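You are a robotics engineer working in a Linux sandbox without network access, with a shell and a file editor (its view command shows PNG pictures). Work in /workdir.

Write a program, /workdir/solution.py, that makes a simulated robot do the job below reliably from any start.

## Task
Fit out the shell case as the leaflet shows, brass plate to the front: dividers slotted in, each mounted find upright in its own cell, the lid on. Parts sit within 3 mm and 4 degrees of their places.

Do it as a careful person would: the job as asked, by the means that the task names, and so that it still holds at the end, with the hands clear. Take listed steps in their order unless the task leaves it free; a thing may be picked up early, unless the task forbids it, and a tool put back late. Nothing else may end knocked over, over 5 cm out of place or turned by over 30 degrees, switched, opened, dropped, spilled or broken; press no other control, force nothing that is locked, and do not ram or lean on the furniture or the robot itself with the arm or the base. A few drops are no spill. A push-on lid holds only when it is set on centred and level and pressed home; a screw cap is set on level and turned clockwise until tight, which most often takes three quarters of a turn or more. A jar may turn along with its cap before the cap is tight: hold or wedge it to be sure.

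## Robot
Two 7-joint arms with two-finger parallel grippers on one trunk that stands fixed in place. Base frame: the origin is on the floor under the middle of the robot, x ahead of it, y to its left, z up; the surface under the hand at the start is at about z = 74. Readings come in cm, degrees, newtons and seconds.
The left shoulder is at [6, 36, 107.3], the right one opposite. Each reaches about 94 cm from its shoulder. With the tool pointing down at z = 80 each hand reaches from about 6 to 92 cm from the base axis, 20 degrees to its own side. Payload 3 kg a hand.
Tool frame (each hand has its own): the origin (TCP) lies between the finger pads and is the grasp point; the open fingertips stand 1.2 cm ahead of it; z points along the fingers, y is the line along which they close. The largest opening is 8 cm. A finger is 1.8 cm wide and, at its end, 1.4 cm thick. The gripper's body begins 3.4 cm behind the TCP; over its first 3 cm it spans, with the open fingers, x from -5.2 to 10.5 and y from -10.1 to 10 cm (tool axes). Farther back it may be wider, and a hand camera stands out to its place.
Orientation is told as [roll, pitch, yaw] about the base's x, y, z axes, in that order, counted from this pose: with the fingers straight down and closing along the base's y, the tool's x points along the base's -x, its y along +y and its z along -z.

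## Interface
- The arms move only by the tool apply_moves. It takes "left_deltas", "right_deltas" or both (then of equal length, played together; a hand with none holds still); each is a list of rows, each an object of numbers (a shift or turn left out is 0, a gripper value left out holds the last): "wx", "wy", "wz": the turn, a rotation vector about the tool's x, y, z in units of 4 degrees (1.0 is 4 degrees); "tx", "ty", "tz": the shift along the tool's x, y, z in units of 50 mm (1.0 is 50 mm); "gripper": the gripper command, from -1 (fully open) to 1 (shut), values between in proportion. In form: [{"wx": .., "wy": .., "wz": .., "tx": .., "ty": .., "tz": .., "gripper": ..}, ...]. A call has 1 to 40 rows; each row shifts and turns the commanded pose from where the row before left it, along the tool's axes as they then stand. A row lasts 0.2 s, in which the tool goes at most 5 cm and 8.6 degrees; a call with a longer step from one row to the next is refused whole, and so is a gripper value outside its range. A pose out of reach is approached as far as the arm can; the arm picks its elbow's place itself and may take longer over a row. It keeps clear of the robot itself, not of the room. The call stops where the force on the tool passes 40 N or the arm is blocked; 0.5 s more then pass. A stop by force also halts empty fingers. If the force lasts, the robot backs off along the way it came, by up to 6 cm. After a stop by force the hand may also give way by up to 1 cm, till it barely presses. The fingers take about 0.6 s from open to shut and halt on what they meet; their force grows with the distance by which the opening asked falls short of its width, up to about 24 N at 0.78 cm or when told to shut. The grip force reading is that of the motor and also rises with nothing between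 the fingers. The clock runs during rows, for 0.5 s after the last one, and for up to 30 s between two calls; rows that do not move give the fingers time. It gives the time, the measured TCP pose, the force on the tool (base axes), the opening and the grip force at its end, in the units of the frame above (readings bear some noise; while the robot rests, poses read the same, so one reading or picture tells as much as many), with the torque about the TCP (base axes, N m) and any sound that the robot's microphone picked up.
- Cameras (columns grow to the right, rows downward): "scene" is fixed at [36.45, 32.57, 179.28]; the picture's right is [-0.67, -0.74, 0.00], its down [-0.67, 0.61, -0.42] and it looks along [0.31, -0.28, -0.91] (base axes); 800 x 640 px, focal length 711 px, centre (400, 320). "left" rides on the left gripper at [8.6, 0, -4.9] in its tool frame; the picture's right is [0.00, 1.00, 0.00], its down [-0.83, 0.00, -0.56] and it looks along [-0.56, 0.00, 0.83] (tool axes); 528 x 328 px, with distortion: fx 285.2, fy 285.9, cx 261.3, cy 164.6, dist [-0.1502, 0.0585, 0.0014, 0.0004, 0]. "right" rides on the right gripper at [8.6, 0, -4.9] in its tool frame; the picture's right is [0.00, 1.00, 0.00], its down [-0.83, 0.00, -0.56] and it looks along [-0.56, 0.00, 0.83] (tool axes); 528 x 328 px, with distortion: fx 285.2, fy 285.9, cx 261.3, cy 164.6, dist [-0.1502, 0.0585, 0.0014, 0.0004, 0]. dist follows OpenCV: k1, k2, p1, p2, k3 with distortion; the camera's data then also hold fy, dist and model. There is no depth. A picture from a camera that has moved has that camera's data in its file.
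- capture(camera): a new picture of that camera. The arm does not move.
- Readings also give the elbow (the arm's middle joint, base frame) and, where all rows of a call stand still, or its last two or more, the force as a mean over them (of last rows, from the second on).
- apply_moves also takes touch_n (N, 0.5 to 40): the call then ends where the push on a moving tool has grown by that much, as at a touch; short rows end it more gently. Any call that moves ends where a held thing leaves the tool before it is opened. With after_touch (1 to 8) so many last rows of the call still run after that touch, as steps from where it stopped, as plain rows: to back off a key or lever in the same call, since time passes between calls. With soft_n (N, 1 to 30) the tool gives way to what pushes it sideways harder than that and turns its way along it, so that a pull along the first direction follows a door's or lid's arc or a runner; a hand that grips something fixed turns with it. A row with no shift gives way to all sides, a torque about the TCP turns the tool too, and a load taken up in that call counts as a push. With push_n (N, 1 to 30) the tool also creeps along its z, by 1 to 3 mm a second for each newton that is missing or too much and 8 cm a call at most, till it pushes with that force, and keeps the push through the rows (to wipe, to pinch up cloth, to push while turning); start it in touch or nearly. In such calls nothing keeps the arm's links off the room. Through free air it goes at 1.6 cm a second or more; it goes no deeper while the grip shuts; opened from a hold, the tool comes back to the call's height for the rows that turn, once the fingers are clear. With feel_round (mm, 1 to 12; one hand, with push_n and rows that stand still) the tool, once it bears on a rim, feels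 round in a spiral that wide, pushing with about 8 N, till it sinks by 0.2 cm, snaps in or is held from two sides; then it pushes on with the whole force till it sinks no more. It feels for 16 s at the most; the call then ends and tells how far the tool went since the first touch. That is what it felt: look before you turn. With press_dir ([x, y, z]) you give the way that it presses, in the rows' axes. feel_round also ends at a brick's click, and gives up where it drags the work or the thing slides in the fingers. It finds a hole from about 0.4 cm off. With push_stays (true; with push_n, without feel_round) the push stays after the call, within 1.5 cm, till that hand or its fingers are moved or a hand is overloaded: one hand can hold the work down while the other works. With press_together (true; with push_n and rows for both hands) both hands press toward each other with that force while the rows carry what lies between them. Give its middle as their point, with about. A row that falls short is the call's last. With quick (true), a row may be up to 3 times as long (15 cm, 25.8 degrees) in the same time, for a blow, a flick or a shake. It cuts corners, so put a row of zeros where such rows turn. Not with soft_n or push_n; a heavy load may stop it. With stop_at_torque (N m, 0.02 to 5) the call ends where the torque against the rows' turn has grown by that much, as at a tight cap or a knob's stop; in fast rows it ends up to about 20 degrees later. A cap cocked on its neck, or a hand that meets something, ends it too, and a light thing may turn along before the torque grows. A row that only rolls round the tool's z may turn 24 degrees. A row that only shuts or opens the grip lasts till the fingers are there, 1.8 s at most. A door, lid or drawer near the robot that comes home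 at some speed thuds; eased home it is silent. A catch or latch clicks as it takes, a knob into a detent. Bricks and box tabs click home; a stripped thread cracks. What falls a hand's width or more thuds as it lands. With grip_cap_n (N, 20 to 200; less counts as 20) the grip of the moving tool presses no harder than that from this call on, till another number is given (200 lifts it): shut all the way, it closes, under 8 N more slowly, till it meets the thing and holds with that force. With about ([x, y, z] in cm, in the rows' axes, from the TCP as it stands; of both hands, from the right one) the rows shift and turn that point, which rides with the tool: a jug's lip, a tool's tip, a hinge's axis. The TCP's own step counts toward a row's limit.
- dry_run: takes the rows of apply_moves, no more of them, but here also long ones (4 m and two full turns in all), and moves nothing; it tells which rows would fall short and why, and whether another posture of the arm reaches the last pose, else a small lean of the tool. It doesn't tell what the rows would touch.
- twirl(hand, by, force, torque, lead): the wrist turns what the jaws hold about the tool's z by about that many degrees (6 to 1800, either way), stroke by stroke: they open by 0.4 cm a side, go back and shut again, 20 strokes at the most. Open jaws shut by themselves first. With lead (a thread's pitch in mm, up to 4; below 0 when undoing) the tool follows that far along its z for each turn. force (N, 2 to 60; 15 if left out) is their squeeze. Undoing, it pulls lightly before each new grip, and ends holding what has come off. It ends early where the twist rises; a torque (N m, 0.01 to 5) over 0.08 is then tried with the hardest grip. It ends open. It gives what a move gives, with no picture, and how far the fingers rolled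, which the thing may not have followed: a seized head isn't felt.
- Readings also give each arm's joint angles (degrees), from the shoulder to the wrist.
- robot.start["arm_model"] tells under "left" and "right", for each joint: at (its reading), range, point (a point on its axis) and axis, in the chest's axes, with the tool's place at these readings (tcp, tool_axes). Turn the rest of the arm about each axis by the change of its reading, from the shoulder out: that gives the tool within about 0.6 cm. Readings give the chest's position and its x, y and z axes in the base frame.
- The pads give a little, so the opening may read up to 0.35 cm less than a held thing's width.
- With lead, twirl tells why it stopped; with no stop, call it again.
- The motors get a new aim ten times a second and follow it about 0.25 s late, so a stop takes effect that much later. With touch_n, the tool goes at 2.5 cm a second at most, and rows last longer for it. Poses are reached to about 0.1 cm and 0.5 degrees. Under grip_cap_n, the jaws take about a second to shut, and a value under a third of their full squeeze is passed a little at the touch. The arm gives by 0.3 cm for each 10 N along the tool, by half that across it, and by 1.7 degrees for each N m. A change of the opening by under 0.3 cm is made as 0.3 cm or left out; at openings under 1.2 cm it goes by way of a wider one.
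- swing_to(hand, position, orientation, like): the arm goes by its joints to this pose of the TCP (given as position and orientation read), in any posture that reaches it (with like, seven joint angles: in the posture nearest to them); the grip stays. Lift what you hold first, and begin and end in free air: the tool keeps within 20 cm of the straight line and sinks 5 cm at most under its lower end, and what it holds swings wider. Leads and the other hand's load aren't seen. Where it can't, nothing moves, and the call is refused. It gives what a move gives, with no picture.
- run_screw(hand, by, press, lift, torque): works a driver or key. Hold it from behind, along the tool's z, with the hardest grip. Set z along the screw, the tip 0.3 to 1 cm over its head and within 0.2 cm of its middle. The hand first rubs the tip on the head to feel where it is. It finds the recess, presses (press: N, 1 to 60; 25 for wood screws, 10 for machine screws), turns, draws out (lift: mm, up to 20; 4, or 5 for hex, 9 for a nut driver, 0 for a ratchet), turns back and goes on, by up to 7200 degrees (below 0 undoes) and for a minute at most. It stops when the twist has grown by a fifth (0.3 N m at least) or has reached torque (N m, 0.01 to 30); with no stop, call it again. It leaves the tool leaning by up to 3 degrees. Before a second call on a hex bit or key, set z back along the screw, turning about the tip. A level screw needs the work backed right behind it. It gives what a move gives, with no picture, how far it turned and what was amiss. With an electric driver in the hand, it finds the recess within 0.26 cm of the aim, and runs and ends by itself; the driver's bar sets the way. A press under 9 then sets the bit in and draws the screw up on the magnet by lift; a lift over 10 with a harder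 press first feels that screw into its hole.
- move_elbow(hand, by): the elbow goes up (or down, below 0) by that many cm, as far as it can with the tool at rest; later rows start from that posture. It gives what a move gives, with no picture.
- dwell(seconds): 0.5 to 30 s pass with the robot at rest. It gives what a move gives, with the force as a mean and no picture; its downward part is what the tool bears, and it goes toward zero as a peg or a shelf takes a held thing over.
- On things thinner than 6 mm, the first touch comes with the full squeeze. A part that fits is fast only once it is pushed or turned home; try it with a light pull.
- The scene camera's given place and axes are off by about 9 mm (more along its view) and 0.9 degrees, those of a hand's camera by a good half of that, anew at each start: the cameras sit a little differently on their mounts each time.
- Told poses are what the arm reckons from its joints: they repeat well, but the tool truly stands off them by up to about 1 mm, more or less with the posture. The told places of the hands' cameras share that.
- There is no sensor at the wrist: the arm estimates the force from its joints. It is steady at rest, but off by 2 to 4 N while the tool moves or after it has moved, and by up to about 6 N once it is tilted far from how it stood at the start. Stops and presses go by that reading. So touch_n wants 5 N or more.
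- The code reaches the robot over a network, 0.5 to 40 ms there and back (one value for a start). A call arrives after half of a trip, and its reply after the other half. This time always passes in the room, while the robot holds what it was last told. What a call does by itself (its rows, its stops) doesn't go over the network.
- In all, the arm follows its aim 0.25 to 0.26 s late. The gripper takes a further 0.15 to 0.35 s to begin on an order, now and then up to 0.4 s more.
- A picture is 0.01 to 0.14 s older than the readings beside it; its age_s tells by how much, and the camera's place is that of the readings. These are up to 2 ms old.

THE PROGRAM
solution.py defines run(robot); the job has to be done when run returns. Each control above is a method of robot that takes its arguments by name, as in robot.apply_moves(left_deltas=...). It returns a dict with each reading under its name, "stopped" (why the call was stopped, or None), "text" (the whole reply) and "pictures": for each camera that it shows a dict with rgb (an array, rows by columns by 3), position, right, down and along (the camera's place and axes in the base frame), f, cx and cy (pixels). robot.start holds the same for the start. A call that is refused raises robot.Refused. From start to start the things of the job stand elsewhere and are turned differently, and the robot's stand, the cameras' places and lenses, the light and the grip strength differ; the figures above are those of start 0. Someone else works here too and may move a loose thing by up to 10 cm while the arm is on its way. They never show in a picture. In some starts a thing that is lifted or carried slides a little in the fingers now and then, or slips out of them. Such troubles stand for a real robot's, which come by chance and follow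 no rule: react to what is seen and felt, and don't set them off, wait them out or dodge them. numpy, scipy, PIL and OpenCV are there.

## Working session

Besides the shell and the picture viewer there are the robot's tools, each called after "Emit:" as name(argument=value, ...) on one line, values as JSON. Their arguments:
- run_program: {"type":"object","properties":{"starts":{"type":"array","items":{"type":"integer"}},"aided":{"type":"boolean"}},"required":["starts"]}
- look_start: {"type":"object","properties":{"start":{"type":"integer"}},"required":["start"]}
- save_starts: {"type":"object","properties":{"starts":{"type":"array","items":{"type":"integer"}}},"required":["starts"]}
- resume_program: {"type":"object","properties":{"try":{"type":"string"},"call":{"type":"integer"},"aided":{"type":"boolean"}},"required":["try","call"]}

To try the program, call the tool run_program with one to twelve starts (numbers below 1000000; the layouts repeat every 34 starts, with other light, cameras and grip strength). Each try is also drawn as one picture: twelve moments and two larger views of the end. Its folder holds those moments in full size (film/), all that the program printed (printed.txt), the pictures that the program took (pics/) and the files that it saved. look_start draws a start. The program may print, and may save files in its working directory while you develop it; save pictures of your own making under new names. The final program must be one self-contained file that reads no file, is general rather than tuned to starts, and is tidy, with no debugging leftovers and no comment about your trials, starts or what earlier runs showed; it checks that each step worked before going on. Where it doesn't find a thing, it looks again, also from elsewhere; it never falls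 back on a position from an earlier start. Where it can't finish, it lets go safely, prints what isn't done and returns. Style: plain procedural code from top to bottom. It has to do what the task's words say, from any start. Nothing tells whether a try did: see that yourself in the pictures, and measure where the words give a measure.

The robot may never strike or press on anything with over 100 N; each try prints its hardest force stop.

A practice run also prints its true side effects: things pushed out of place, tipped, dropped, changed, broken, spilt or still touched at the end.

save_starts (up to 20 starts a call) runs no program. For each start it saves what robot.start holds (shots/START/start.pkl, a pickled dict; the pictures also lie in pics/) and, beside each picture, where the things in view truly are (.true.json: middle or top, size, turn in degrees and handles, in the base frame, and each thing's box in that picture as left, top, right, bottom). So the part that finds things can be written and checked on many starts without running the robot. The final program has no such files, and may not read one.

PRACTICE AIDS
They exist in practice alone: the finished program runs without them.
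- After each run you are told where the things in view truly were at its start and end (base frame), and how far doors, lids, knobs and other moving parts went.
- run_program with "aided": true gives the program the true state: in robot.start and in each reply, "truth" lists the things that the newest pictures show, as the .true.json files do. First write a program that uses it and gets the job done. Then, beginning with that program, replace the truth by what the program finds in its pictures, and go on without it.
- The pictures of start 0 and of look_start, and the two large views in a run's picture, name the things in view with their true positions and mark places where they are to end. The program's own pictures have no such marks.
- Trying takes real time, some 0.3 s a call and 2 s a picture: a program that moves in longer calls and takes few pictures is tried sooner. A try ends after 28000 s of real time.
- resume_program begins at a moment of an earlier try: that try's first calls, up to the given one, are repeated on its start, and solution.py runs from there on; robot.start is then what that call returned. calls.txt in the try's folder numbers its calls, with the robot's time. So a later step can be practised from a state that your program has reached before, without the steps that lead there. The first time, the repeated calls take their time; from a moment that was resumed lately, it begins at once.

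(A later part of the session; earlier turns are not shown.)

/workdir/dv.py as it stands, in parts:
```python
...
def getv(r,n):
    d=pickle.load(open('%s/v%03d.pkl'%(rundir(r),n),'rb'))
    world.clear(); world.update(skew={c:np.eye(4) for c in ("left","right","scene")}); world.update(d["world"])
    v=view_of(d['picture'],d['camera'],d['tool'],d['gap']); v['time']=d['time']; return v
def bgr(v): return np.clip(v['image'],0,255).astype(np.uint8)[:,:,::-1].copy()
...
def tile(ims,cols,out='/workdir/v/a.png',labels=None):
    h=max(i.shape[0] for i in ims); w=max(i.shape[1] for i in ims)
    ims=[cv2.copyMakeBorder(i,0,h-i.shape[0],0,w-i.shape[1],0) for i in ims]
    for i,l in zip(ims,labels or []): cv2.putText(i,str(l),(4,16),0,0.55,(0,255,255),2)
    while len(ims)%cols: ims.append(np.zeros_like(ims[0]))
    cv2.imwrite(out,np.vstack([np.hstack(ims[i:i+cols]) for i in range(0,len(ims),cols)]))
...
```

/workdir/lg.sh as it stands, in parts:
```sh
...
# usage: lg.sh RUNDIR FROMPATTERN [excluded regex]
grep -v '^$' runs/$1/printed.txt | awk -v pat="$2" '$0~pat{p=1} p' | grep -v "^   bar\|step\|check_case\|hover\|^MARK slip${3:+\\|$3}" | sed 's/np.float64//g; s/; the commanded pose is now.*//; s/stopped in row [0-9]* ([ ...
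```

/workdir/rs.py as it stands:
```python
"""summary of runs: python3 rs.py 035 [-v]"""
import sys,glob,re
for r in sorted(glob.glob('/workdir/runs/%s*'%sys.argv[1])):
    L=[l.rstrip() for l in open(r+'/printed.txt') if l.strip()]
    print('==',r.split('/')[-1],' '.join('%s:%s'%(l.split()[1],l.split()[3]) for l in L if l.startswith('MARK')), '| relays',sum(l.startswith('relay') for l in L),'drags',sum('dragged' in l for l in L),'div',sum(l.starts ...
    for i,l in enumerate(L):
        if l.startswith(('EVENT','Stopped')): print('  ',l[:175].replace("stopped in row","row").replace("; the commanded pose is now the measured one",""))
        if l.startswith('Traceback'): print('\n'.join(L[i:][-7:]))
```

```bash
cd /workdir && for s in 49 45; do echo == $s; grep -v '^$' runs/048_start$s/printed.txt | awk '/MARK drawn/{p=1} p' | grep -v "^   bar\|hover\|^   score\|^   slot\|check_case\|T long divider .8\|T short divider .[78]" | sed 's/stopped in row [0-9]* ([a-z]* hand): the force on the tool/STOP/; s/F \[/[/' | cut -c1-140 | head -48; done
```

```text
== 49
MARK drawn call 78 t=148
divider ('long', (3.1, 0.0), 0.0) left merit 0.26 [80.04 44.70 74.80 | y -179.61 t 0.00 0.00] 2.2 180
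   gripped left t=174 [79.85 48.36 76.95 | y -89.92 t -0.10 0.10] [1.0, -0.1, 0.5] gap 0.39 22.7  
   on wall [0.04 -0.15 -0.05 | y -0.02 t -0.00 -0.30]
   held 25 [0.01 -0.00 0.00 | y -0.29 t 0.00 0.00] 0.62 [0.   0.   0.18 0.03 0.   0.  ]
   step [-0.03 0.13 3.44 | y 0.07 t 2.80 0.12] [2.7, -0.8, 5.1] True
   step [-0.01 -0.03 3.40 | y 0.07 t 3.00 -0.08] [1.8, -3.1, 6.3] True
   step [0.03 -0.04 2.80 | y -0.23 t 0.10 0.10] [0.4, -1.2, 1.1] True
   step [-0.01 0.06 2.33 | y -0.23 t -0.00 0.20] [1.1, -1.0, 2.1]
      T long divider [68.4, 15.1, 78.2] 0.0 10
   on wall [-0.19 0.02 0.80 | y 1.07 t 0.30 -0.09]
   held 29 [-0.02 -0.02 0.00 | y -0.20 t 0.00 0.00] 0.6 [0.   0.   0.16 0.02 0.01 0.  ]
   held 30 [-0.12 0.48 0.00 | y -0.72 t 0.00 0.00] 0.37 [0.   0.   0.3  0.05 0.01 0.  ]
   regripped left t=224 [55.70 17.80 80.83 | y -90.02 t 0.30 0.10] [1.2, -1.2, 0.1] gap 0.37 23.1  
   step [0.01 0.16 3.37 | y -0.06 t 2.70 -0.00] [1.0, -1.6, -1.2] True
   step [0.11 -0.06 3.39 | y -0.06 t 3.20 -0.00] [2.6, -3.4, -0.4] True
   step [-0.06 -0.11 2.80 | y -0.06 t -0.10 0.00] [2.9, -2.3, 0.6] True
   step [-0.03 -0.03 2.34 | y 0.24 t -0.10 -0.30] [1.1, -1.2, 3.1]
      T long divider [67.7, 14.3, 78.2] 0.0 9
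   on wall [-0.31 -0.12 0.50 | y 0.85 t 0.29 0.40]
   held 36 [0.01 -0.20 0.00 | y -0.15 t 0.00 0.00] 0.59 [0.   0.   0.19 0.03 0.01 0.  ]
   held 37 [-0.06 0.65 0.00 | y -0.54 t 0.00 0.00] 0.32 [0.   0.   0.37 0.06 0.01 0.  ]
   regripped left t=273 [55.16 17.39 80.78 | y -90.62 t 0.10 -0.10] [2.9, -0.3, 1.7] gap 0.39 23.0  
   step [-0.02 0.10 3.45 | y 0.02 t 3.00 0.40] [0.7, -2.3, 0.5] True
   step [0.02 -0.03 3.43 | y 0.01 t 3.00 -0.20] [2.1, -2.3, -1.2] True
   step [0.05 -0.02 2.82 | y 0.01 t -0.10 -0.00] [1.3, -1.6, 0.9] True
   step [-0.00 -0.01 2.26 | y 0.01 t -0.20 -0.00] [0.7, -2.2, 0.4]
      T long divider [67.1, 14.3, 78.2] -1.0 9
   on wall [-0.25 -0.09 0.82 | y 0.62 t 0.40 0.20]
   held 43 [0.00 -0.00 0.00 | y -0.25 t 0.00 0.00] 0.4 [0.   0.   0.17 0.03 0.5  0.  ]
   held 44 [-0.07 -0.06 0.00 | y -0.95 t 0.00 0.00] 0.44 [0.   0.   0.11 0.02 0.01 0.  ]
   regripped left t=325 [54.62 17.82 80.93 | y -91.62 t 0.20 -0.11] [4.5, -1.5, 1.7] gap 0.32 23.0  
   step [-0.04 0.12 3.95 | y -0.01 t 3.10 0.20] [0.5, -1.5, 1.6] False
      T long divider [66.6, 13.9, 78.8] -2.0 6
   on wall [-0.28 0.02 1.08 | y 0.24 t 0.30 0.50]
   held 48 [-0.10 0.04 0.00 | y 0.02 t 0.00 0.00] 0.54 [0.   0.   0.13 0.02 0.01 0.  ]
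   held 49 [0.00 0.33 0.00 | y -0.22 t 0.00 0.00] 0.53 [0.   0.   0.13 0.02 0.01 0.  ]
   regripped left t=351 [54.00 17.14 80.81 | y -91.32 t 0.20 -0.00] [-1.4, -1.8, 1.1] gap 0.35 23.4  
   step [0.04 0.13 3.60 | y -0.30 t 3.10 -0.52] [-0.6, -0.9, 2.3] False
      T long divider [66.0, 14.3, 78.2] -2.0 10
Stopped: a long divider does not go into its slots. Not fitted: a long divider, a long divider, a short divider, a short divider, the pink s
MARK end call 267 t=377
== 45
MARK drawn call 80 t=146
divider ('long', (3.1, 0.0), 0.0) left merit 0.32 [80.04 28.21 74.80 | y 2.69 t 0.00 0.00] 2.2 180
   gripped left t=173 [80.14 24.57 77.00 | y 92.66 t -0.18 -0.41] [2.2, -0.1, 0.5] gap 0.36 42.9  
   on wall [-0.18 -0.03 -0.02 | y 0.41 t -0.30 0.10]
   held 25 [0.02 -0.06 0.00 | y -0.05 t 0.00 0.00] 0.99 [0.   0.   0.16 0.02 0.01 0.  ]
   step [-0.00 0.21 3.39 | y -0.04 t 2.80 0.00] [1.1, -1.6, 6.2] True
   step [0.03 -0.09 3.35 | y -0.14 t 3.40 -0.11] [-0.2, -0.3, -0.4] True
   step [-0.01 -0.05 2.83 | y 0.26 t -0.20 -0.00] [1.7, -0.3, 0.9] True
   step [-0.04 -0.01 2.25 | y 0.16 t -0.20 0.20] [1.2, -1.5, 2.3]
      T long divider [68.1, 0.1, 78.2] -180.0 10
   on wall [-0.27 0.01 0.60 | y 1.04 t -0.11 0.40]
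   held 29 [0.06 0.12 0.00 | y 0.46 t 0.00 0.00] 0.59 [0.   0.   0.18 0.03 0.01 0.  ]
   held 30 [0.00 0.00 0.00 | y -0.00 t 0.00 0.00] 0 [1. 1. 1. 1. 1. 1.]
   regripped left t=228 [55.27 2.97 80.96 | y -88.84 t -0.10 -0.10] [1.0, 1.4, 4.0] gap 0.32 42.6  
   step [-0.03 0.11 3.48 | y -0.19 t 3.00 0.09] [0.5, 0.1, 7.4] True
   step [0.01 0.02 3.52 | y -0.19 t 3.20 0.29] [2.4, -4.4, 9.6] True
   step [-0.11 -0.09 3.34 | y 0.10 t 0.90 0.00] [2.4, 0.3, 2.4] False
      T long divider [67.2, -0.3, 78.2] -179.0 9
   on wall [-0.27 -0.06 1.01 | y 0.48 t 0.50 0.00]
   held 40 [-0.00 -0.13 0.00 | y 0.04 t 0.00 0.00] 0.67 [0.   0.   0.13 0.02 0.01 0.  ]
   held 41 [0.06 0.04 0.00 | y -0.44 t 0.00 0.00] 0.58 [0.   0.   0.11 0.02 0.01 0.  ]
   regripped left t=288 [52.87 2.84 80.80 | y -89.84 t -0.00 0.10] [1.0, -1.1, -0.6] gap 0.36 42.2  
   step [-0.03 0.18 3.42 | y 0.26 t 3.00 0.21] [0.1, -1.3, 1.6] True
   step [-0.02 -0.05 3.35 | y 0.16 t 3.00 0.31] [1.4, -2.5, 1.0] True
   step [0.02 -0.06 2.76 | y 0.16 t -0.30 -0.50] [3.1, 0.8, 3.8] True
   step [0.06 -0.01 1.05 | y 0.05 t -0.10 -0.10] [1.2, 0.7, 2.3]
      T long divider [65.4, -1.0, 78.1] -180.0 9
   on wall [-0.06 0.05 1.00 | y -0.15 t -0.10 -0.10]
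   held 45 [0.04 0.31 0.00 | y -0.15 t 0.00 0.00] 0.61 [0.   0.   0.17 0.03 0.01 0.  ]
   held 46 [0.38 -0.05 0.00 | y -1.09 t 0.00 0.00] 0.56 [0.   0.   0.13 0.02 0.01 0.  ]
   regripped left t=333 [52.35 2.38 80.78 | y -91.34 t 0.20 0.10] [0.3, 0.4, 1.2] gap 0.36 43.3  
   step [0.03 0.13 3.40 | y -0.37 t 3.40 0.28] [1.4, -0.8, 0.6] True
   step [-0.00 -0.08 3.36 | y 0.03 t 2.80 0.10] [1.0, -1.9, 0.3] True
   step [0.03 -0.02 2.85 | y -0.07 t -0.00 -0.10] [1.5, 0.0, 1.8] True
   step [-0.00 0.04 -0.01 | y 0.03 t -0.20 -0.10] [-0.7, -0.6, 6.5]
FALLEN 48 [65.43 -0.81 76.52 | y 0.32 t 0.01 0.10]
      T long divider [65.4, -1.0, 76.5] -180.0 0
RESULT divider [0.09 -0.00 0.02 | y -0.03 t 0.01 0.10]
divider ('long', (-3.1, 0.0), 0.0) left merit 0.34 [84.87 28.40 74.80 | y -176.99 t 0.00 0.00] 2.2 180
   gripped left t=411 [84.58 31.97 77.11 | y -87.14 t -0.20 0.09] [0.6, 0.1, 1.1] gap 0.36 42.8  
   on wall [0.02 0.06 0.14 | y -0.30 t 0.30 -0.10]
   held 54 [0.00 -0.12 0.00 | y 0.11 t 0.00 0.00] 0.99 [0.   0.   0.21 0.03 0.01 0.  ]
   step [-0.00 0.17 3.43 | y 0.15 t 3.10 0.00] [1.1, 0.3, 0.9] True
   step [0.01 -0.08 3.44 | y -0.25 t 3.00 -0.02] [0.0, -0.5, 0.3] True
   step [-0.04 0.02 2.86 | y 0.05 t 0.10 0.10] [0.5, 1.3, 1.2] True
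   step [-0.04 0.06 -0.00 | y 0.05 t -0.00 0.00] [1.1, 0.8, 2.4]
FALLEN 56 [59.24 -0.89 76.56 | y 0.38 t -0.00 0.00]
      T long divider [65.4, -1.0, 76.5] -180.0 0
```

```bash
cd /workdir && python3 - <<'E'
from dv import *
ims=[];lab=[]
for r,ns in (('49',(25,26,27,28,29,30)),('45',(29,30,45,46,27,28))):
    for n in ns:
        ims.append(bgr(getv('runs/048_start'+r,n))[:, 110:420]); lab.append(r+'/%d'%n)
tile(ims,6,labels=lab)
E
```

```text
(no output)
```

View /workdir/v/a.png

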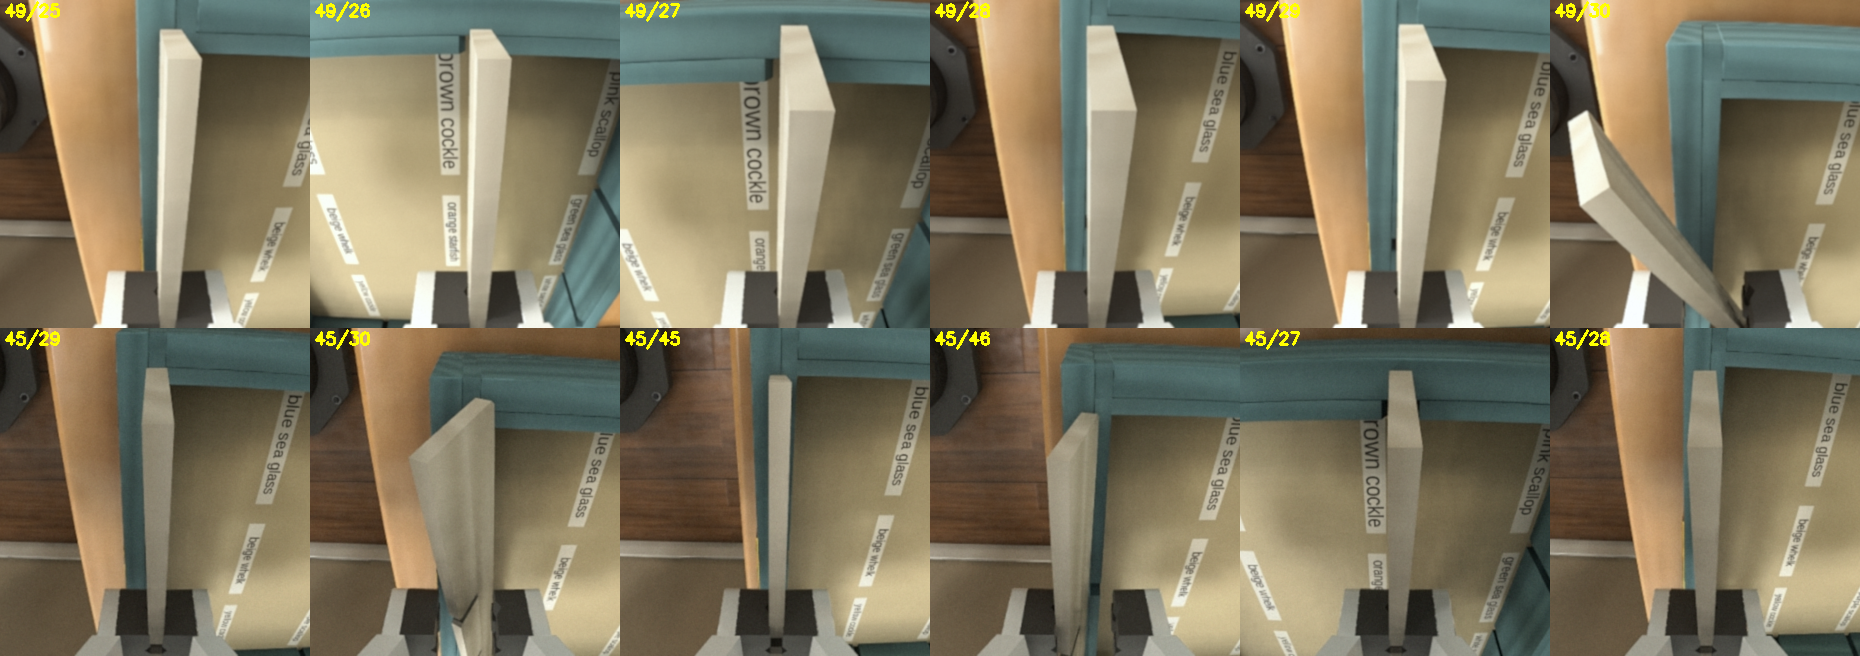

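```bash
cd /workdir && cat src/a_head.py && cat src/h_dividers.py
```

```text
"""Fits out the shell case: long dividers, short dividers, nine mounted finds, lid.

Lengths are in cm and angles in degrees. A pose is a 4 x 4 matrix in the base frame. A part's
origin is the middle of its underside; the case's x axis points away from its brass plate.
"""
from contextlib import suppress
from itertools import product

import cv2
import numpy as np
from scipy import ndimage
from scipy.optimize import linprog
from scipy.spatial.transform import Rotation

# The robot.
SHOULDER = {"left": np.array([6.0, 36.0, 107.3]), "right": np.array([6.0, -36.0, 107.3])}
SIDE = {"left": 1, "right": -1}
OTHER = {"left": "right", "right": "left"}
ARM_LENGTH = 71.9
WRIST_BACK, WRIST_ASIDE = 20.7, 8.8
WRIST_MIDDLE, WRIST_SWING = 45.0, 147.0
ELBOW_OUT = 51.0
FINGERTIP, FINGER_HALF, FINGER_THICK = 1.2, 0.88, 1.57
MAX_GAP = 8.0
CAMERA_PLACE = np.array([8.6, 0.0, -4.9])
CAMERA_AXIS = np.array([-0.562, 0.0, 0.827])
TOOL_DOWN = np.diag([-1.0, 1.0, -1.0])
UP = np.array([0.0, 0.0, 1.0])
TOUCH, JAM = 6.0, 12.0

# The parts.
TABLE = 74.0
CLEAR = TABLE + 10
BOARD_HALF, BOARD_THICK = (17.0, 13.0), 0.8
HOLDERS_AHEAD, HOLDERS_ASIDE, HOLDER_HALF = (9.8, 14.6), 6.5, (0.9, 1.55, 0.7)
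CASE_HALF, CASE_INSIDE, CASE_HEIGHT, CASE_FLOOR = (10.3, 11.5), (9.1, 10.3), 4.6, 1.2
CASE_DEPTH = CASE_HEIGHT - CASE_FLOOR
CELL_PITCH, CELL_HALF = (6.2, 7.0), (2.9, 3.3)
LABEL_AHEAD, LABEL_HALF = 2.3, (0.44, 2.9)
DIVIDER_LENGTH = {"long": 21.3, "short": 18.9}
DIVIDER_THICK, DIVIDER_HEIGHT = 0.4, 2.6
NOTCHES = {"long": (3.5, 2.0), "short": (3.1, 0.6)}
MOUNT_RADIUS, MOUNT_HEIGHT, SHELL_TOP = 1.9, 1.2, 2.4
LID_LIP, LID_TOP, LID_FRAME, KNOB_TOP = 0.6, 1.4, 1.9, 3.4
FELT, BRASS = np.array([170.0, 157.0, 122.0]), (0.47, 0.37, 0.16)

# The leaflet's plan: where the dividers stand, and the finds from the far left to the near right.
SLOTS = [("long", (3.1, 0.0), 0.0), ("long", (-3.1, 0.0), 0.0), ("short", (0.0, 3.5), 90.0), ("short", (0.0, -3.5), 90.0)]
FINDS = ["pink scallop", "green sea glass", "white sand dollar",
         "brown cockle", "orange starfish", "purple scallop",
         "blue sea glass", "beige whelk", "yellow cockle"]

# Per find: the shell's red, green and blue share and brightness; the dark share near it and farther out.
FIND_LOOKS = {"pink scallop": (0.447, 0.288, 0.265, 1.14, 0.07, 0),
              "green sea glass": (0.257, 0.444, 0.299, 0.77, 0.50, 0),
              "white sand dollar": (0.347, 0.341, 0.313, 1.30, 0.13, 0),
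              "brown cockle": (0.463, 0.323, 0.214, 0.70, 0.29, 0),
              "orange starfish": (0.499, 0.330, 0.171, 1.25, 0.25, 0),
              "purple scallop": (0.357, 0.268, 0.374, 0.72, 0.11, 0),
              "blue sea glass": (0.208, 0.331, 0.461, 0.90, 0.55, 0),
              "beige whelk": (0.399, 0.338, 0.261, 1.03, 0.58, 0),
              "yellow cockle": (0.452, 0.387, 0.161, 1.07, 0.25, 0)}
LOOKS_SPREAD, LOOKS_MOST = (0.018, 0.01, 0.018, 0.18, 0.12, 0.12), (99, 99, 99, 6, 5, 5)

# The shells, turned as in the leaflet: their rims (half or a fifth of a regular one), where ribs meet.
SHELL_RIM = {
    "green sea glass": ((0.06, -1.63), (0.9, -1.0), (1.25, -0.31), (1.12, 0.08), (-0.02, 1.31), (-0.45, 1.5),
                        (-0.89, 1.06), (-0.99, 0.4), (-0.75, -0.75), (-0.49, -1.43), (-0.26, -1.66)),
    "blue sea glass": ((0.25, -1.4), (0.72, -0.96), (1.09, 0.06), (1.11, 0.47), (0.68, 1.24), (-0.03, 1.66),
                       (-0.82, 0.99), (-1.05, 0.3), (-0.67, -0.56), (0.0, -1.29)),
    "beige whelk": ((0, -1.78), (0.65, -1.22), (0.72, -0.72), (0.1, 1.3), (-0.1, 1.3), (-0.72, -0.72), (-0.65, -1.22)),
    "cockle": ((1.44, 0), (1.33, 0.93), (0.84, 1.48), (0.34, 1.65), (0.11, 1.61), (-0.21, 1.63), (-0.43, 1.49),
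               (-0.7, 1.44), (-0.84, 1.24), (-1.12, 1.08), (-1.2, 0.81), (-1.41, 0.57), (-1.39, 0.3), (-1.49, 0)),
    "scallop": ((1.7, 0), (1.68, 0.65), (1.25, 0.8), (0.9, 1.57), (0.5, 1.93), (0, 2.05), (-0.69, 1.88),
                (-1.41, 1.18), (-1.62, 0.5), (-1.66, 0)),
    "orange starfish": ((1.75, -0.2), (1.75, 0.2), (0.93, 0.68)),
    "white sand dollar": ((1.67, 0), (1.59, 0.52), (1.35, 0.98), (0.98, 1.35))}
RIM_HEIGHT = 1.4
HINGE = {"scallop": 1.55, "cockle": 1.5}
FIVEFOLD = ("orange starfish", "white sand dollar")
PALE = ("beige whelk", "white sand dollar")
PETAL_ANGLE = 54.0

# How the work is done: the case's place, the TCP's height on a part, the fingertips' in a cell.
CASE_WORKS_AT, MOST_PULL, MAY_STAY = 65.0, 9.0, 4.0
SLIDE_STEP = 0.4
DIVIDER_GRIPS, DIVIDER_GAP, DIVIDER_CARRY = (2.2, 2.8), 1.8, TABLE + 8.6
ENDS_AHEAD = {"long": (7.0, 4.0), "short": (7.6, 4.0)}
LYING_GAP, HANDOVER = 3.6, (58.0, 0.0, 97.0)
KNOB_GRIP, KNOB_LEAN, LID_CARRY = 3.05, 22.0, TABLE + 10.2
FIND_GRIP, FIND_GAP, FIND_CARRY = 2.0, 4.8, TABLE + 7.2
CELL_YAWS, SCALLOP_TWIST = (38, -38, 142, -142), 1.7
TIPS_IN_MIDDLE, TIPS_AT_WALL = 0.9, 1.6
FIND_OFF, FIND_OFF_LATER, BESIDE_WHELK = (0.18, 2.6), (0.06, 0.6), 1.77

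# What the program knows at the moment; run() fills it.
world = {}


class Trouble(Exception):
    """A step cannot be finished."""


class Slipped(Exception):
    """The carried part has left the fingers; tells the tool's pose at that moment."""




# ---------------------------------------------------------------- the dividers

def half_turned(pose, turn):
    return pose @ flat_pose((0, 0, 0), turn)


def divider_hold(kind, ahead, height):
    """The tool on a divider's faces, its camera toward the -y end, which lies that far ahead."""
    return tool_pose((0, ahead - DIVIDER_LENGTH[kind] / 2, height), 90)


def turn_into_slot(hand, slot, hold):
    """The half turn with which a hand best brings a divider to its slot; None if it gets there with neither."""
    turn = max((0, 180), key=lambda turn: spare_reach(hand, half_turned(slot_pose(slot), turn) @ hold))
    return turn if spare_reach(hand, half_turned(slot_pose(slot), turn) @ hold) > 0.6 else None


def sees_end(hand, ahead):
    """Whether the end of a divider that a hand holds shows in its camera's picture."""
    return ahead < CAMERA_PLACE[0] - 0.85 + world["mount"][hand][4:] @ (-CAMERA_AXIS[2], CAMERA_AXIS[0])


def ways_into_slot(slot, pose, gap=DIVIDER_GAP, choices=2):
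    """Hands, grips and turns that take an upright divider from a pose to a slot, the best first."""
    kind = slot[0]
    ways = []
    for hand, flip, ahead, height, turn in product(SIDE, (0, 180), ENDS_AHEAD[kind][:choices], DIVIDER_GRIPS, (0, 180)):
        hold = divider_hold(kind, ahead, height)
        pick, place = half_turned(pose, flip) @ hold, half_turned(slot_pose(slot), turn) @ hold
        spare = min(spare_reach(hand, pick), spare_reach(hand, place))
        if spare > 0.6:
            swing = abs(tool_angles(hand, pick)[1] - tool_angles(hand, place)[1])
            merit = (min(room_round(pick, gap, kind), 0.3) - height / 10 + ahead / 50 + 0.1 * sees_end(hand, ahead)
                     - swing / 5000 + min(spare, 2) / 50)
            ways.append((merit, hand, half_turned(pose, flip), hold, turn))
    return sorted(ways, key=lambda way: -way[0])


def draw_board_near(kind):
    """Pulls a board nearer till a hand reaches its far divider from straight above."""
    hand = world["stock"][kind]
    slot = next(slot for slot in reversed(SLOTS) if slot[0] == kind)
    for _ in range(3):
        for distance in np.arange(0, MOST_PULL, 0.5):
            if ways_into_slot(slot, holder_rows(kind)[-1] @ pose_of((0.2 - distance, 0, 0)), choices=1):
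                break
        if distance == 0:
            return
        slide_board(hand, -distance - 0.6)


def locate_divider(kind):
    hand = world["stock"][kind]
    holders = carried(world["boards"][hand], (HOLDERS_AHEAD[0], 0, 2))

    def nearest(view):
        note_finds(view)
        world["lid"] = lid_in(view, world["lid"])
        return next((pose for pose in spot_dividers(view, kind)
                     if all(np.linalg.norm(pose[:3, 3] - point) > 2 for point in world["loose"][kind])), None)

    return seek(f"a {kind} divider", hand, holders + (-2, 0, 0), nearest, 30)


def take_divider(hand, kind, pose, hold):
    """Grips a divider and lifts it from its holders; tells whether it is in the hand."""
    set_gap(hand, DIVIDER_GAP)
    travel(hand, pose @ pose_of((0, -2, 4.5)) @ hold)
    view = look(hand)
    seen = fit_outline([view], pose, divider_outline(kind), (0, 0, 0.5, 0.3, 0.3, 0), (12, 6))[0]
    seen, share, _ = fit_outline([view], seen, end_outline(kind, ANY_CHANGE), (0, 0, 0.5, 0.3, 0.3, 0), (4, 2))
    print("   hover", view["n"], ps(inverse(pose) @ seen), round(share, 2), _)
    if share < 0.5 or apart(seen, pose)[0] > 0.7:
        return False
    if move(hand, seen @ pose_of(UP * 2.5) @ hold, seen @ hold, step=0.5, touch_n=TOUCH):
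        settle(hand, seen @ hold)
        gap = set_gap(hand, 0); st(hand, "gripped")
        if 0.2 < gap < 0.6:
            rise(hand, seen[2, 3] + hold[2, 3] + 1.5, step=0.3)
            rise(hand, DIVIDER_CARRY)
            return True
        set_gap(hand, DIVIDER_GAP)
    rise(hand, CLEAR)
    return False


def hover_over_case(hand, goal, height, screens):
    """Carries a part to the pose that goal() gives, and looks whether the case still stands there."""
    for _ in range(3):
        travel(hand, at_height(goal(), height), height, step=3)
        view = look(hand)
        view["screens"] = screens(view["tool"])
        if check_case(view):
            return
        see_case(hand)
    raise Trouble("the case cannot be made out")


def divider_on_wall(view, kind, rough):
    """The pose of a divider that stands on a wall of the case, under the hand."""
    fits = [fit_outline([view], rough @ pose_of((0, slid, 0)), end_outline(kind, MORE_TEAL), (0, 0, 0.5, 0.15, 0.5, 0), (width, 10, 3, 2))
            for slid, width in ((0, 30), (0, 10), (0.6, 14), (-0.6, 14), (1.2, 14))]
    fits = [fit for fit in fits if fit[1] > 0.3 and abs((inverse(rough) @ fit[0])[0, 3]) < 0.4]
    pose, share, doubt = max(fits, key=lambda fit: fit[1] + 0.2 * (fit[2][4] < 0.1) - apart(fit[0], rough)[0] / 5, default=(rough, 0, np.ones(6)))
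    print("   held", view["n"], ps(inverse(rough) @ pose), round(share, 2), doubt)
    return pose


def gauge_divider(hand, slot, turn, hold, new_hold=None):
    """Stands the held divider on a wall, which levels it, and may grip it anew; gives the tool's pose on it."""
    kind, place, yaw = slot

    def on_wall():
        middle = np.sign(place) * np.add(CASE_HALF, CASE_INSIDE) / 2
        tops = [world["case"] @ flat_pose((*side * middle, CASE_HEIGHT), yaw + turn) for side in (-1, 1)]
        return max(tops, key=lambda top: spare_reach(hand, top @ hold)) @ hold

    hover_over_case(hand, on_wall, DIVIDER_CARRY, lambda tool: [divider_box(kind, tool @ inverse(hold))])
    if move(hand, shifted(on_wall(), 0.3 * UP), step=0.3, touch_n=TOUCH):
        move(hand, shifted(on_wall(), -1.2 * UP), step=0.1, touch_n=TOUCH)
    rough = tool_now(hand) @ inverse(tool_pose((0, *hold[1:3, 3]), 90)); print("   on wall", ps(inverse(on_wall() @ inverse(hold)) @ rough))
    pose = divider_on_wall(look(hand), kind, flat_pose((*rough[:2, 3], TABLE + CASE_HEIGHT), yaw_of(rough)))
    if new_hold is not None:
        set_gap(hand, DIVIDER_GAP)
        move(hand, pose @ divider_hold(kind, 6.0, new_hold[2, 3]), step=0.4, rest=3)
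        pose = divider_on_wall(look(hand), kind, pose)
        move(hand, pose @ new_hold, step=0.4)
        settle(hand, pose @ new_hold)
        set_gap(hand, 0); st(hand, "regripped")
    hold = inverse(pose) @ tool_now(hand)
    rise(hand, tool_now(hand)[2, 3] + 0.8, step=0.4)
    return tool_pose((0, *hold[1:3, 3]), 90) if new_hold is not None else hold


def lower_divider(hand, slot, turn, hold):
    """Lets one end into its slot, then the other, and slides the divider down; tells whether it is home."""
    def stage(height, back=0.0, slant=0.0):
        """The tool with the divider raised, drawn back from the wall at its -y end, and its other end lifted."""
        end = pose_of((0, -DIVIDER_LENGTH[slot[0]] / 2, 0))
        return half_turned(slot_pose(slot), turn) @ end @ pose_of((0, back, height), turned((slant, 0, 0))) @ inverse(end) @ hold

    above, inside = CASE_DEPTH + 0.5, CASE_DEPTH - 0.55
    hover_over_case(hand, lambda: stage(above, 0.15, 3), stage(above, 0.15, 3)[2, 3],
                    lambda tool: [divider_box(slot[0], tool @ inverse(hold))])
    settle(hand, stage(above, 0.15, 3), 0.035)
    for goal in (stage(inside, 0.15, 3), stage(inside, -0.04, 3), stage(inside, -0.04)):
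        ok = creep(hand, goal)
        if ok: settle(hand, goal, 0.035, 2)
        print("   step", ps(hold @ inverse(stage(0)) @ tool_now(hand) @ inverse(hold)), reading(hand, "wrist_force"), ok)
        if not ok:
            return False
    creep(hand, stage(-0.2))
    print("   step", ps(hold @ inverse(stage(0)) @ tool_now(hand) @ inverse(hold)), reading(hand, "wrist_force"))
    return (tool_now(hand) - stage(0))[2, 3] < 0.25


def seat_divider(slot, hand, turn, first_hold):
    """Puts the held divider into its slots and lets it go."""
    hold = first_hold
    for attempt in range(5):
        hold = gauge_divider(hand, slot, turn, hold, first_hold if attempt else None)
        if lower_divider(hand, slot, turn, hold):
            set_gap(hand, DIVIDER_GAP)
            rise(hand, CLEAR, step=0.5)
            return
        look(hand); pt(slot[0])
        rise(hand, DIVIDER_CARRY + 1.5, step=0.3)
    raise Trouble(f"a {slot[0]} divider does not go into its slots")


def locate_loose_divider(slot, point):
    """The pose of a divider that has left the fingers near a point, be it in its slot or not."""
    near = [np.array([*point[:2], TABLE + 2]) + offset for offset in ((0, 0, 0), (-5, 8, 0), (5, -8, 0))]
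    for target in near + table_places(point):
        hand = nearer_hand(target)
        views = [look_from_afar(hand, target, 30, bearing(hand, target) / 3 + yaw, lean) for yaw, lean in ((-40, -4), (0, 28), (40, -4))]
        note_finds(views[1])
        world["lid"] = lid_in(views[1], world["lid"])
        world["case"] = case_in(views[1], world["case"])
        pose = spot_loose_divider(views, slot, target)
        print("FALLEN", views[0]["n"], None if pose is None else ps(pose @ pose_of(UP * 1.3))); pt(slot[0])
        if pose is not None:
            return pose
    raise Trouble(f"a {slot[0]} divider is nowhere to be seen")


def grip_fallen(hand, tool, gap, width):
    """Comes down along the tool's axis, grips something that wide and lifts it; tells whether it did."""
    set_gap(hand, gap)
    above = tool @ pose_of(-3.5 * UP)
    travel(hand, above, CLEAR + 2)
    settle(hand, above)
    creep(hand, tool, step=0.35)
    st(hand, "at fallen %.2f" % apart(tool_now(hand), tool)[0])
    if (apart(tool_now(hand), tool)[0] < 0.5 and abs(set_gap(hand, max(width - 0.7, 0), grip_cap_n=20) - width) < 0.4
            and abs(set_gap(hand, 0, grip_cap_n=200) - width) < 0.3):
        st(hand, "gripped")
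        rise(hand, tool[2, 3] + 3, step=0.4)
        rise(hand, CLEAR + 2)
        return True
    st(hand, "missed")
    set_gap(hand, gap, grip_cap_n=200)
    move(hand, above, step=0.5)
    return False


def ways_to_hand_over(slot, pose):
    """For a lying divider: a hand that takes it by its edges, and how the other hand then gets it by its faces."""
    kind = slot[0]
    ways = []
    for giver, flip, from_end, camera in product(SIDE, (0, 180), (0.7, 1.3, 2.2, 3.5, 4.5, 5.7), (1, -1)):
        lying = half_turned(pose, flip)
        down, along = np.array([-np.sign(lying[2, 0]), 0, 0]), np.array([0, camera, 0])
        grip = pose_of((0, DIVIDER_LENGTH[kind] / 2 - from_end, DIVIDER_HEIGHT / 2) + down * (DIVIDER_THICK / 2 + 0.15 - FINGERTIP),
                       np.array([along, np.cross(down, along), down]).T)
        ahead, or_else = ENDS_AHEAD[kind]
        apart_enough = DIVIDER_LENGTH[kind] - from_end - ahead > 9
        hold = divider_hold(kind, ahead if apart_enough and sees_end(OTHER[giver], ahead) else or_else, DIVIDER_GRIPS[0])
        meeting = min((pose_of(HANDOVER, turned((45 * SIDE[giver], 0, 0)) @ turned(UP * yaw)) for yaw in (90, -90)),
                      key=lambda each: (each @ grip)[2, 2])
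        turn = turn_into_slot(OTHER[giver], slot, hold)
        if turn is not None and spare_reach(giver, lying @ grip) > 0.4:
            room = room_round(shifted(lying @ grip, 0.45 * UP), LYING_GAP)
            if room > 0.03:
                ways.append((min(room, 0.25) + 0.03 * camera - abs(from_end - 2) / 50, giver, lying, grip, meeting, hold, turn))
    return sorted(ways, key=lambda way: -way[0])


def hand_over(giver, grip, meeting, hold):
    """The other hand takes the divider over in the air; tells whether it has it."""
    taker = OTHER[giver]
    gives, takes = meeting @ grip, meeting @ hold
    rise(giver, HANDOVER[2] - 4, step=3)
    move(giver, gives, step=3, turn=5, rest=3)
    settle(giver, gives)
    set_gap(taker, 3.0)
    move(taker, takes @ pose_of(-9 * UP), takes @ pose_of(-3 * UP), step=3, rest=3)
    settle(taker, takes @ pose_of(-3 * UP))
    st(giver, "giver %.2f %.2f" % apart(tool_now(giver), gives)); look(taker)
    taken = creep(taker, takes, step=0.5) and 0.2 < set_gap(taker, 0) < 0.6
    st(taker, "taker %.2f %.2f" % apart(tool_now(taker), takes))
    leaver, world["holding"] = (giver, taker) if taken else (taker, giver)
    set_gap(leaver, 4.5)
    back = world["aim"][leaver] @ pose_of(-8 * UP)
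    move(leaver, back, step=1.5)
    move(leaver, shifted(back, (0, SIDE[leaver] * 20, 0)))
    park(leaver)
    return taken


def squared_up(pose):
    """The upright or lying pose by which a loose divider is gripped, and by how much it leans off that."""
    roll = np.degrees(np.arctan2(pose[2, 0], pose[2, 2]))
    lean = roll if abs(roll) < 40 else roll - 90 * np.sign(roll)
    rest = lean if abs(lean) < 13 else lean - 12 * np.sign(lean)
    middle = pose_of(UP * DIVIDER_HEIGHT / 2)
    return nudged(pose @ middle, (0, rest, 0, 0, 0, 0)) @ inverse(middle), abs(rest)


def ways_for_loose(slot, pose):
    """The ways to take a loose divider for which the fingers have room."""
    level, lean = squared_up(pose)
    if tilt_of(level) > 45:
        return ways_to_hand_over(slot, level)
    gap = DIVIDER_GAP + np.radians(lean) * DIVIDER_HEIGHT
    return [(*way, gap) for way in ways_into_slot(slot, level, gap) if room_round(way[2] @ way[3], gap) > 0]


def take_loose_divider(kind, way):
    """Picks up a divider however it rests; gives the hand, its turn and its hold, or None if that failed."""
    if tilt_of(way[2]) <= 45:
        _, hand, pose, hold, turn, gap = way
        return (hand, turn, hold) if grip_fallen(hand, pose @ hold, gap, DIVIDER_THICK) else None
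    _, giver, pose, grip, meeting, hold, turn = way
    if not grip_fallen(giver, pose @ grip, LYING_GAP, DIVIDER_HEIGHT):
        return None
    if not any(hand_over(giver, grip, meeting, hold) for _ in range(2)):
        raise Trouble(f"a {kind} divider cannot be handed over")
    return OTHER[giver], turn, hold


def shift_divider(kind, pose, attempt):
    """Slides a divider that the fingers cannot take: nearer if it is out of reach, or else along its length."""
    middle = pose @ pose_of(UP * DIVIDER_HEIGHT / 2)
    level = flat_pose(middle[:3, 3] - 0.1 * UP, wrapped(heading(middle[:3, 1]) - 90, 180))
    hand, end = nearer_hand(level[:3, 3]), DIVIDER_LENGTH[kind] / 2
    before = world["boards"][hand]

    def room(side):
        return min(room_round(level @ tool_pose((0, y, FINGERTIP + 0.4)), 0) for y in (-side * (end + 2.3), side * (end + 2.5)))

    if spare_reach(hand, level @ tool_pose((0, 0, FINGERTIP))) < 0.5:
        shove(hand, level @ pose_of((DIVIDER_HEIGHT / 2, 0, 0)), (-3, 0, 0))
    else:
        side = max((-SIDE[hand], SIDE[hand])[::(-1) ** (attempt // 3)], key=lambda side: min(room(side), 0.1))
        shove(hand, level @ pose_of((0, -side * end, 0)), (0, 4.5 * side, 0), 0.1)
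    survey(hand)
    world["drawn"][hand] += (before - world["boards"][hand])[0, 3]


def take_stock_divider(slot, attempt):
    """Takes a divider from its holders; gives the hand, its turn and its hold, or None if that failed."""
    ways = ways_into_slot(slot, locate_divider(slot[0]))
    if not ways:
        draw_board_near(slot[0])
        return None
    merit, hand, pose, hold, turn = ways[attempt // 2 % len(ways)]
    print("divider", slot, hand, "merit %.2f" % merit, ps(pose), hold[2, 3], turn)
    return (hand, turn, hold) if take_divider(hand, slot[0], pose, hold) else None


def sits_in_slot(slot, pose):
    ends = [(0, side * DIVIDER_LENGTH[slot[0]] / 2, DIVIDER_HEIGHT / 2) for side in (-1, 1)]
    seen = carried(inverse(slot_pose(slot)) @ pose, ends)
    return np.all(np.abs(seen[seen[:, 1].argsort()] - ends) < (0.6, 3.0, 0.6)) and tilt_of(pose) < 30


def slot_divider(slot):
    """Fits a divider into a slot; one that was dropped goes first, if the fingers can get at it."""
    kind, loose, misses = slot[0], world["loose"][slot[0]], 0
    for attempt in range(14):
        pose, ways = None, []
        if loose:
            pose = locate_loose_divider(slot, loose.pop())
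            if sits_in_slot(slot, pose):
                world["slotted"].append(slot); print("RESULT divider", ps(inverse(slot_pose(slot)) @ pose))
                return
            loose.append(pose[:3, 3])
            ways = [] if misses > 1 and squared_up(pose)[1] > 3 else ways_for_loose(slot, pose); print("   ways", [float(round(way[0], 2)) for way in ways[:6]], "tilt %.0f" % tilt_of(pose))
        if not ways and world["taken"][kind] == len(HOLDERS_AHEAD):
            shift_divider(kind, pose, attempt)
            misses = 0
            continue
        try:
            held = take_loose_divider(kind, ways[attempt // 3 % len(ways)]) if ways else take_stock_divider(slot, attempt)
            if held is None:
                misses += 1
                continue
            seat_divider(slot, *held)
            left_at = slot_pose(slot)
        except Slipped as slip:
            left_at = slip.args[0] @ pose_of((-2, 0, 0))
        if ways:
            loose.pop()
        else:
            world["taken"][kind] += 1
        loose.append(left_at[:3, 3])
    raise Trouble(f"a {kind} divider does not go into its slots")
```

```bash
cd /workdir && python3 rs.py 048; grep -h "lid down\|EVENT" runs/048*/printed.txt | cut -c1-200 | head -40; cat e26.py; cat full.py; cat mk.sh
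```

```text
== 048_start45 looked:36 drawn:80 slotted:642 shut:693 end:694 | relays 0 drags 0 div 4 gauges 11 lid 3
   EVENT call 76 t=140 right [81.28 -28.42 77.24 | y 0.04 t 0.30 0.20] gap 5.0  ['thud, thud', 'heard: thud, thud']
== 048_start46 looked:36 drawn:80 slotted:461 shut:504 end:505 | relays 0 drags 0 div 4 gauges 7 lid 2
== 048_start49 looked:36 drawn:78 end:267 | relays 0 drags 0 div 1 gauges 5 lid 0
   Stopped: a long divider does not go into its slots. Not fitted: a long divider, a long divider, a short divider, a short divider, the pink scallop, the green sea glass, the wh
EVENT call 76 t=140 right [81.28 -28.42 77.24 | y 0.04 t 0.30 0.20] gap 5.0  ['thud, thud', 'heard: thud, thud']
   lid down 0 [0.01 -0.11 0.34 | y 0.06 t -0.49 -0.34] left t=891 [67.56 -0.73 81.24 | y -130.60 t 15.99 -14.08] F [-1.1, 0.9, -2.7] gap 1.72 43.0 stopped in row 2 (left hand): the force on the tool c
   lid down 0.1 [-0.04 -0.00 0.28 | y -0.14 t 0.01 0.21] left t=895 [67.54 -0.65 81.18 | y -130.95 t 16.40 -13.60] F [-0.5, 0.7, -2.4] gap 1.72 42.9 stopped in row 2 (left hand): the force on the tool
   lid down 0.2 [0.04 -0.04 0.08 | y -0.09 t 0.06 -0.33] left t=902 [67.59 -0.69 80.98 | y -130.82 t 16.48 -14.11] F [-1.2, 0.6, 1.6] gap 1.72 43.1 stopped in row 2 (left hand): the force on the tool 
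   lid down 0 [0.01 0.02 0.40 | y 0.15 t -0.07 -0.29] left t=706 [74.74 4.39 81.44 | y -131.56 t 15.91 -14.61] F [-0.9, 2.9, -0.1] gap 1.73 39.0 stopped in row 2 (left hand): the force on the tool cha
   lid down 0.1 [0.02 0.00 0.03 | y -0.07 t 0.01 0.26] left t=711 [74.78 4.37 81.07 | y -131.86 t 15.93 -14.14] F [-1.8, 3.1, -3.1] gap 1.73 38.6 stopped in row 2 (left hand): the force on the tool ch
_lower = lower_divider; _first = set()
def lower_divider(hand, slot, turn, hold):
    if slot not in _first and slot in (SLOTS[0], SLOTS[2], SLOTS[3]):
        _first.add(slot); hold = shifted(hold, (0, 0.5 * (-1) ** len(_first), 0))
    return _lower(hand, slot, turn, hold)
_lid = lower_lid
def lower_lid(hand, turn, hold):
    if "lid" not in _first:
        _first.add("lid"); hold = shifted(hold, (0.1, -0.1, 0))
    return _lid(hand, turn, hold)
def do_job():
    look_round(); mark("looked")
    draw_work_near(); mark("drawn")
    for slot in SLOTS:
        slot_divider(slot)
    mark("slotted")
    put_case_back()
    put_lid_on(); mark("shut")
def put_work_back(): pass
def run(robot):
    try:
        _run(_Counter(robot))
        mark("end")
    except Exception:
        import traceback; traceback.print_exc(file=__import__("sys").stdout)
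    print("\n" * 2500)
#!/bin/bash
# usage: mk.sh experiment.py
cd /workdir; cat src/[a-z]_*.py src/dbg.py "$@" > solution.py; python3 -m py_compile solution.py
```

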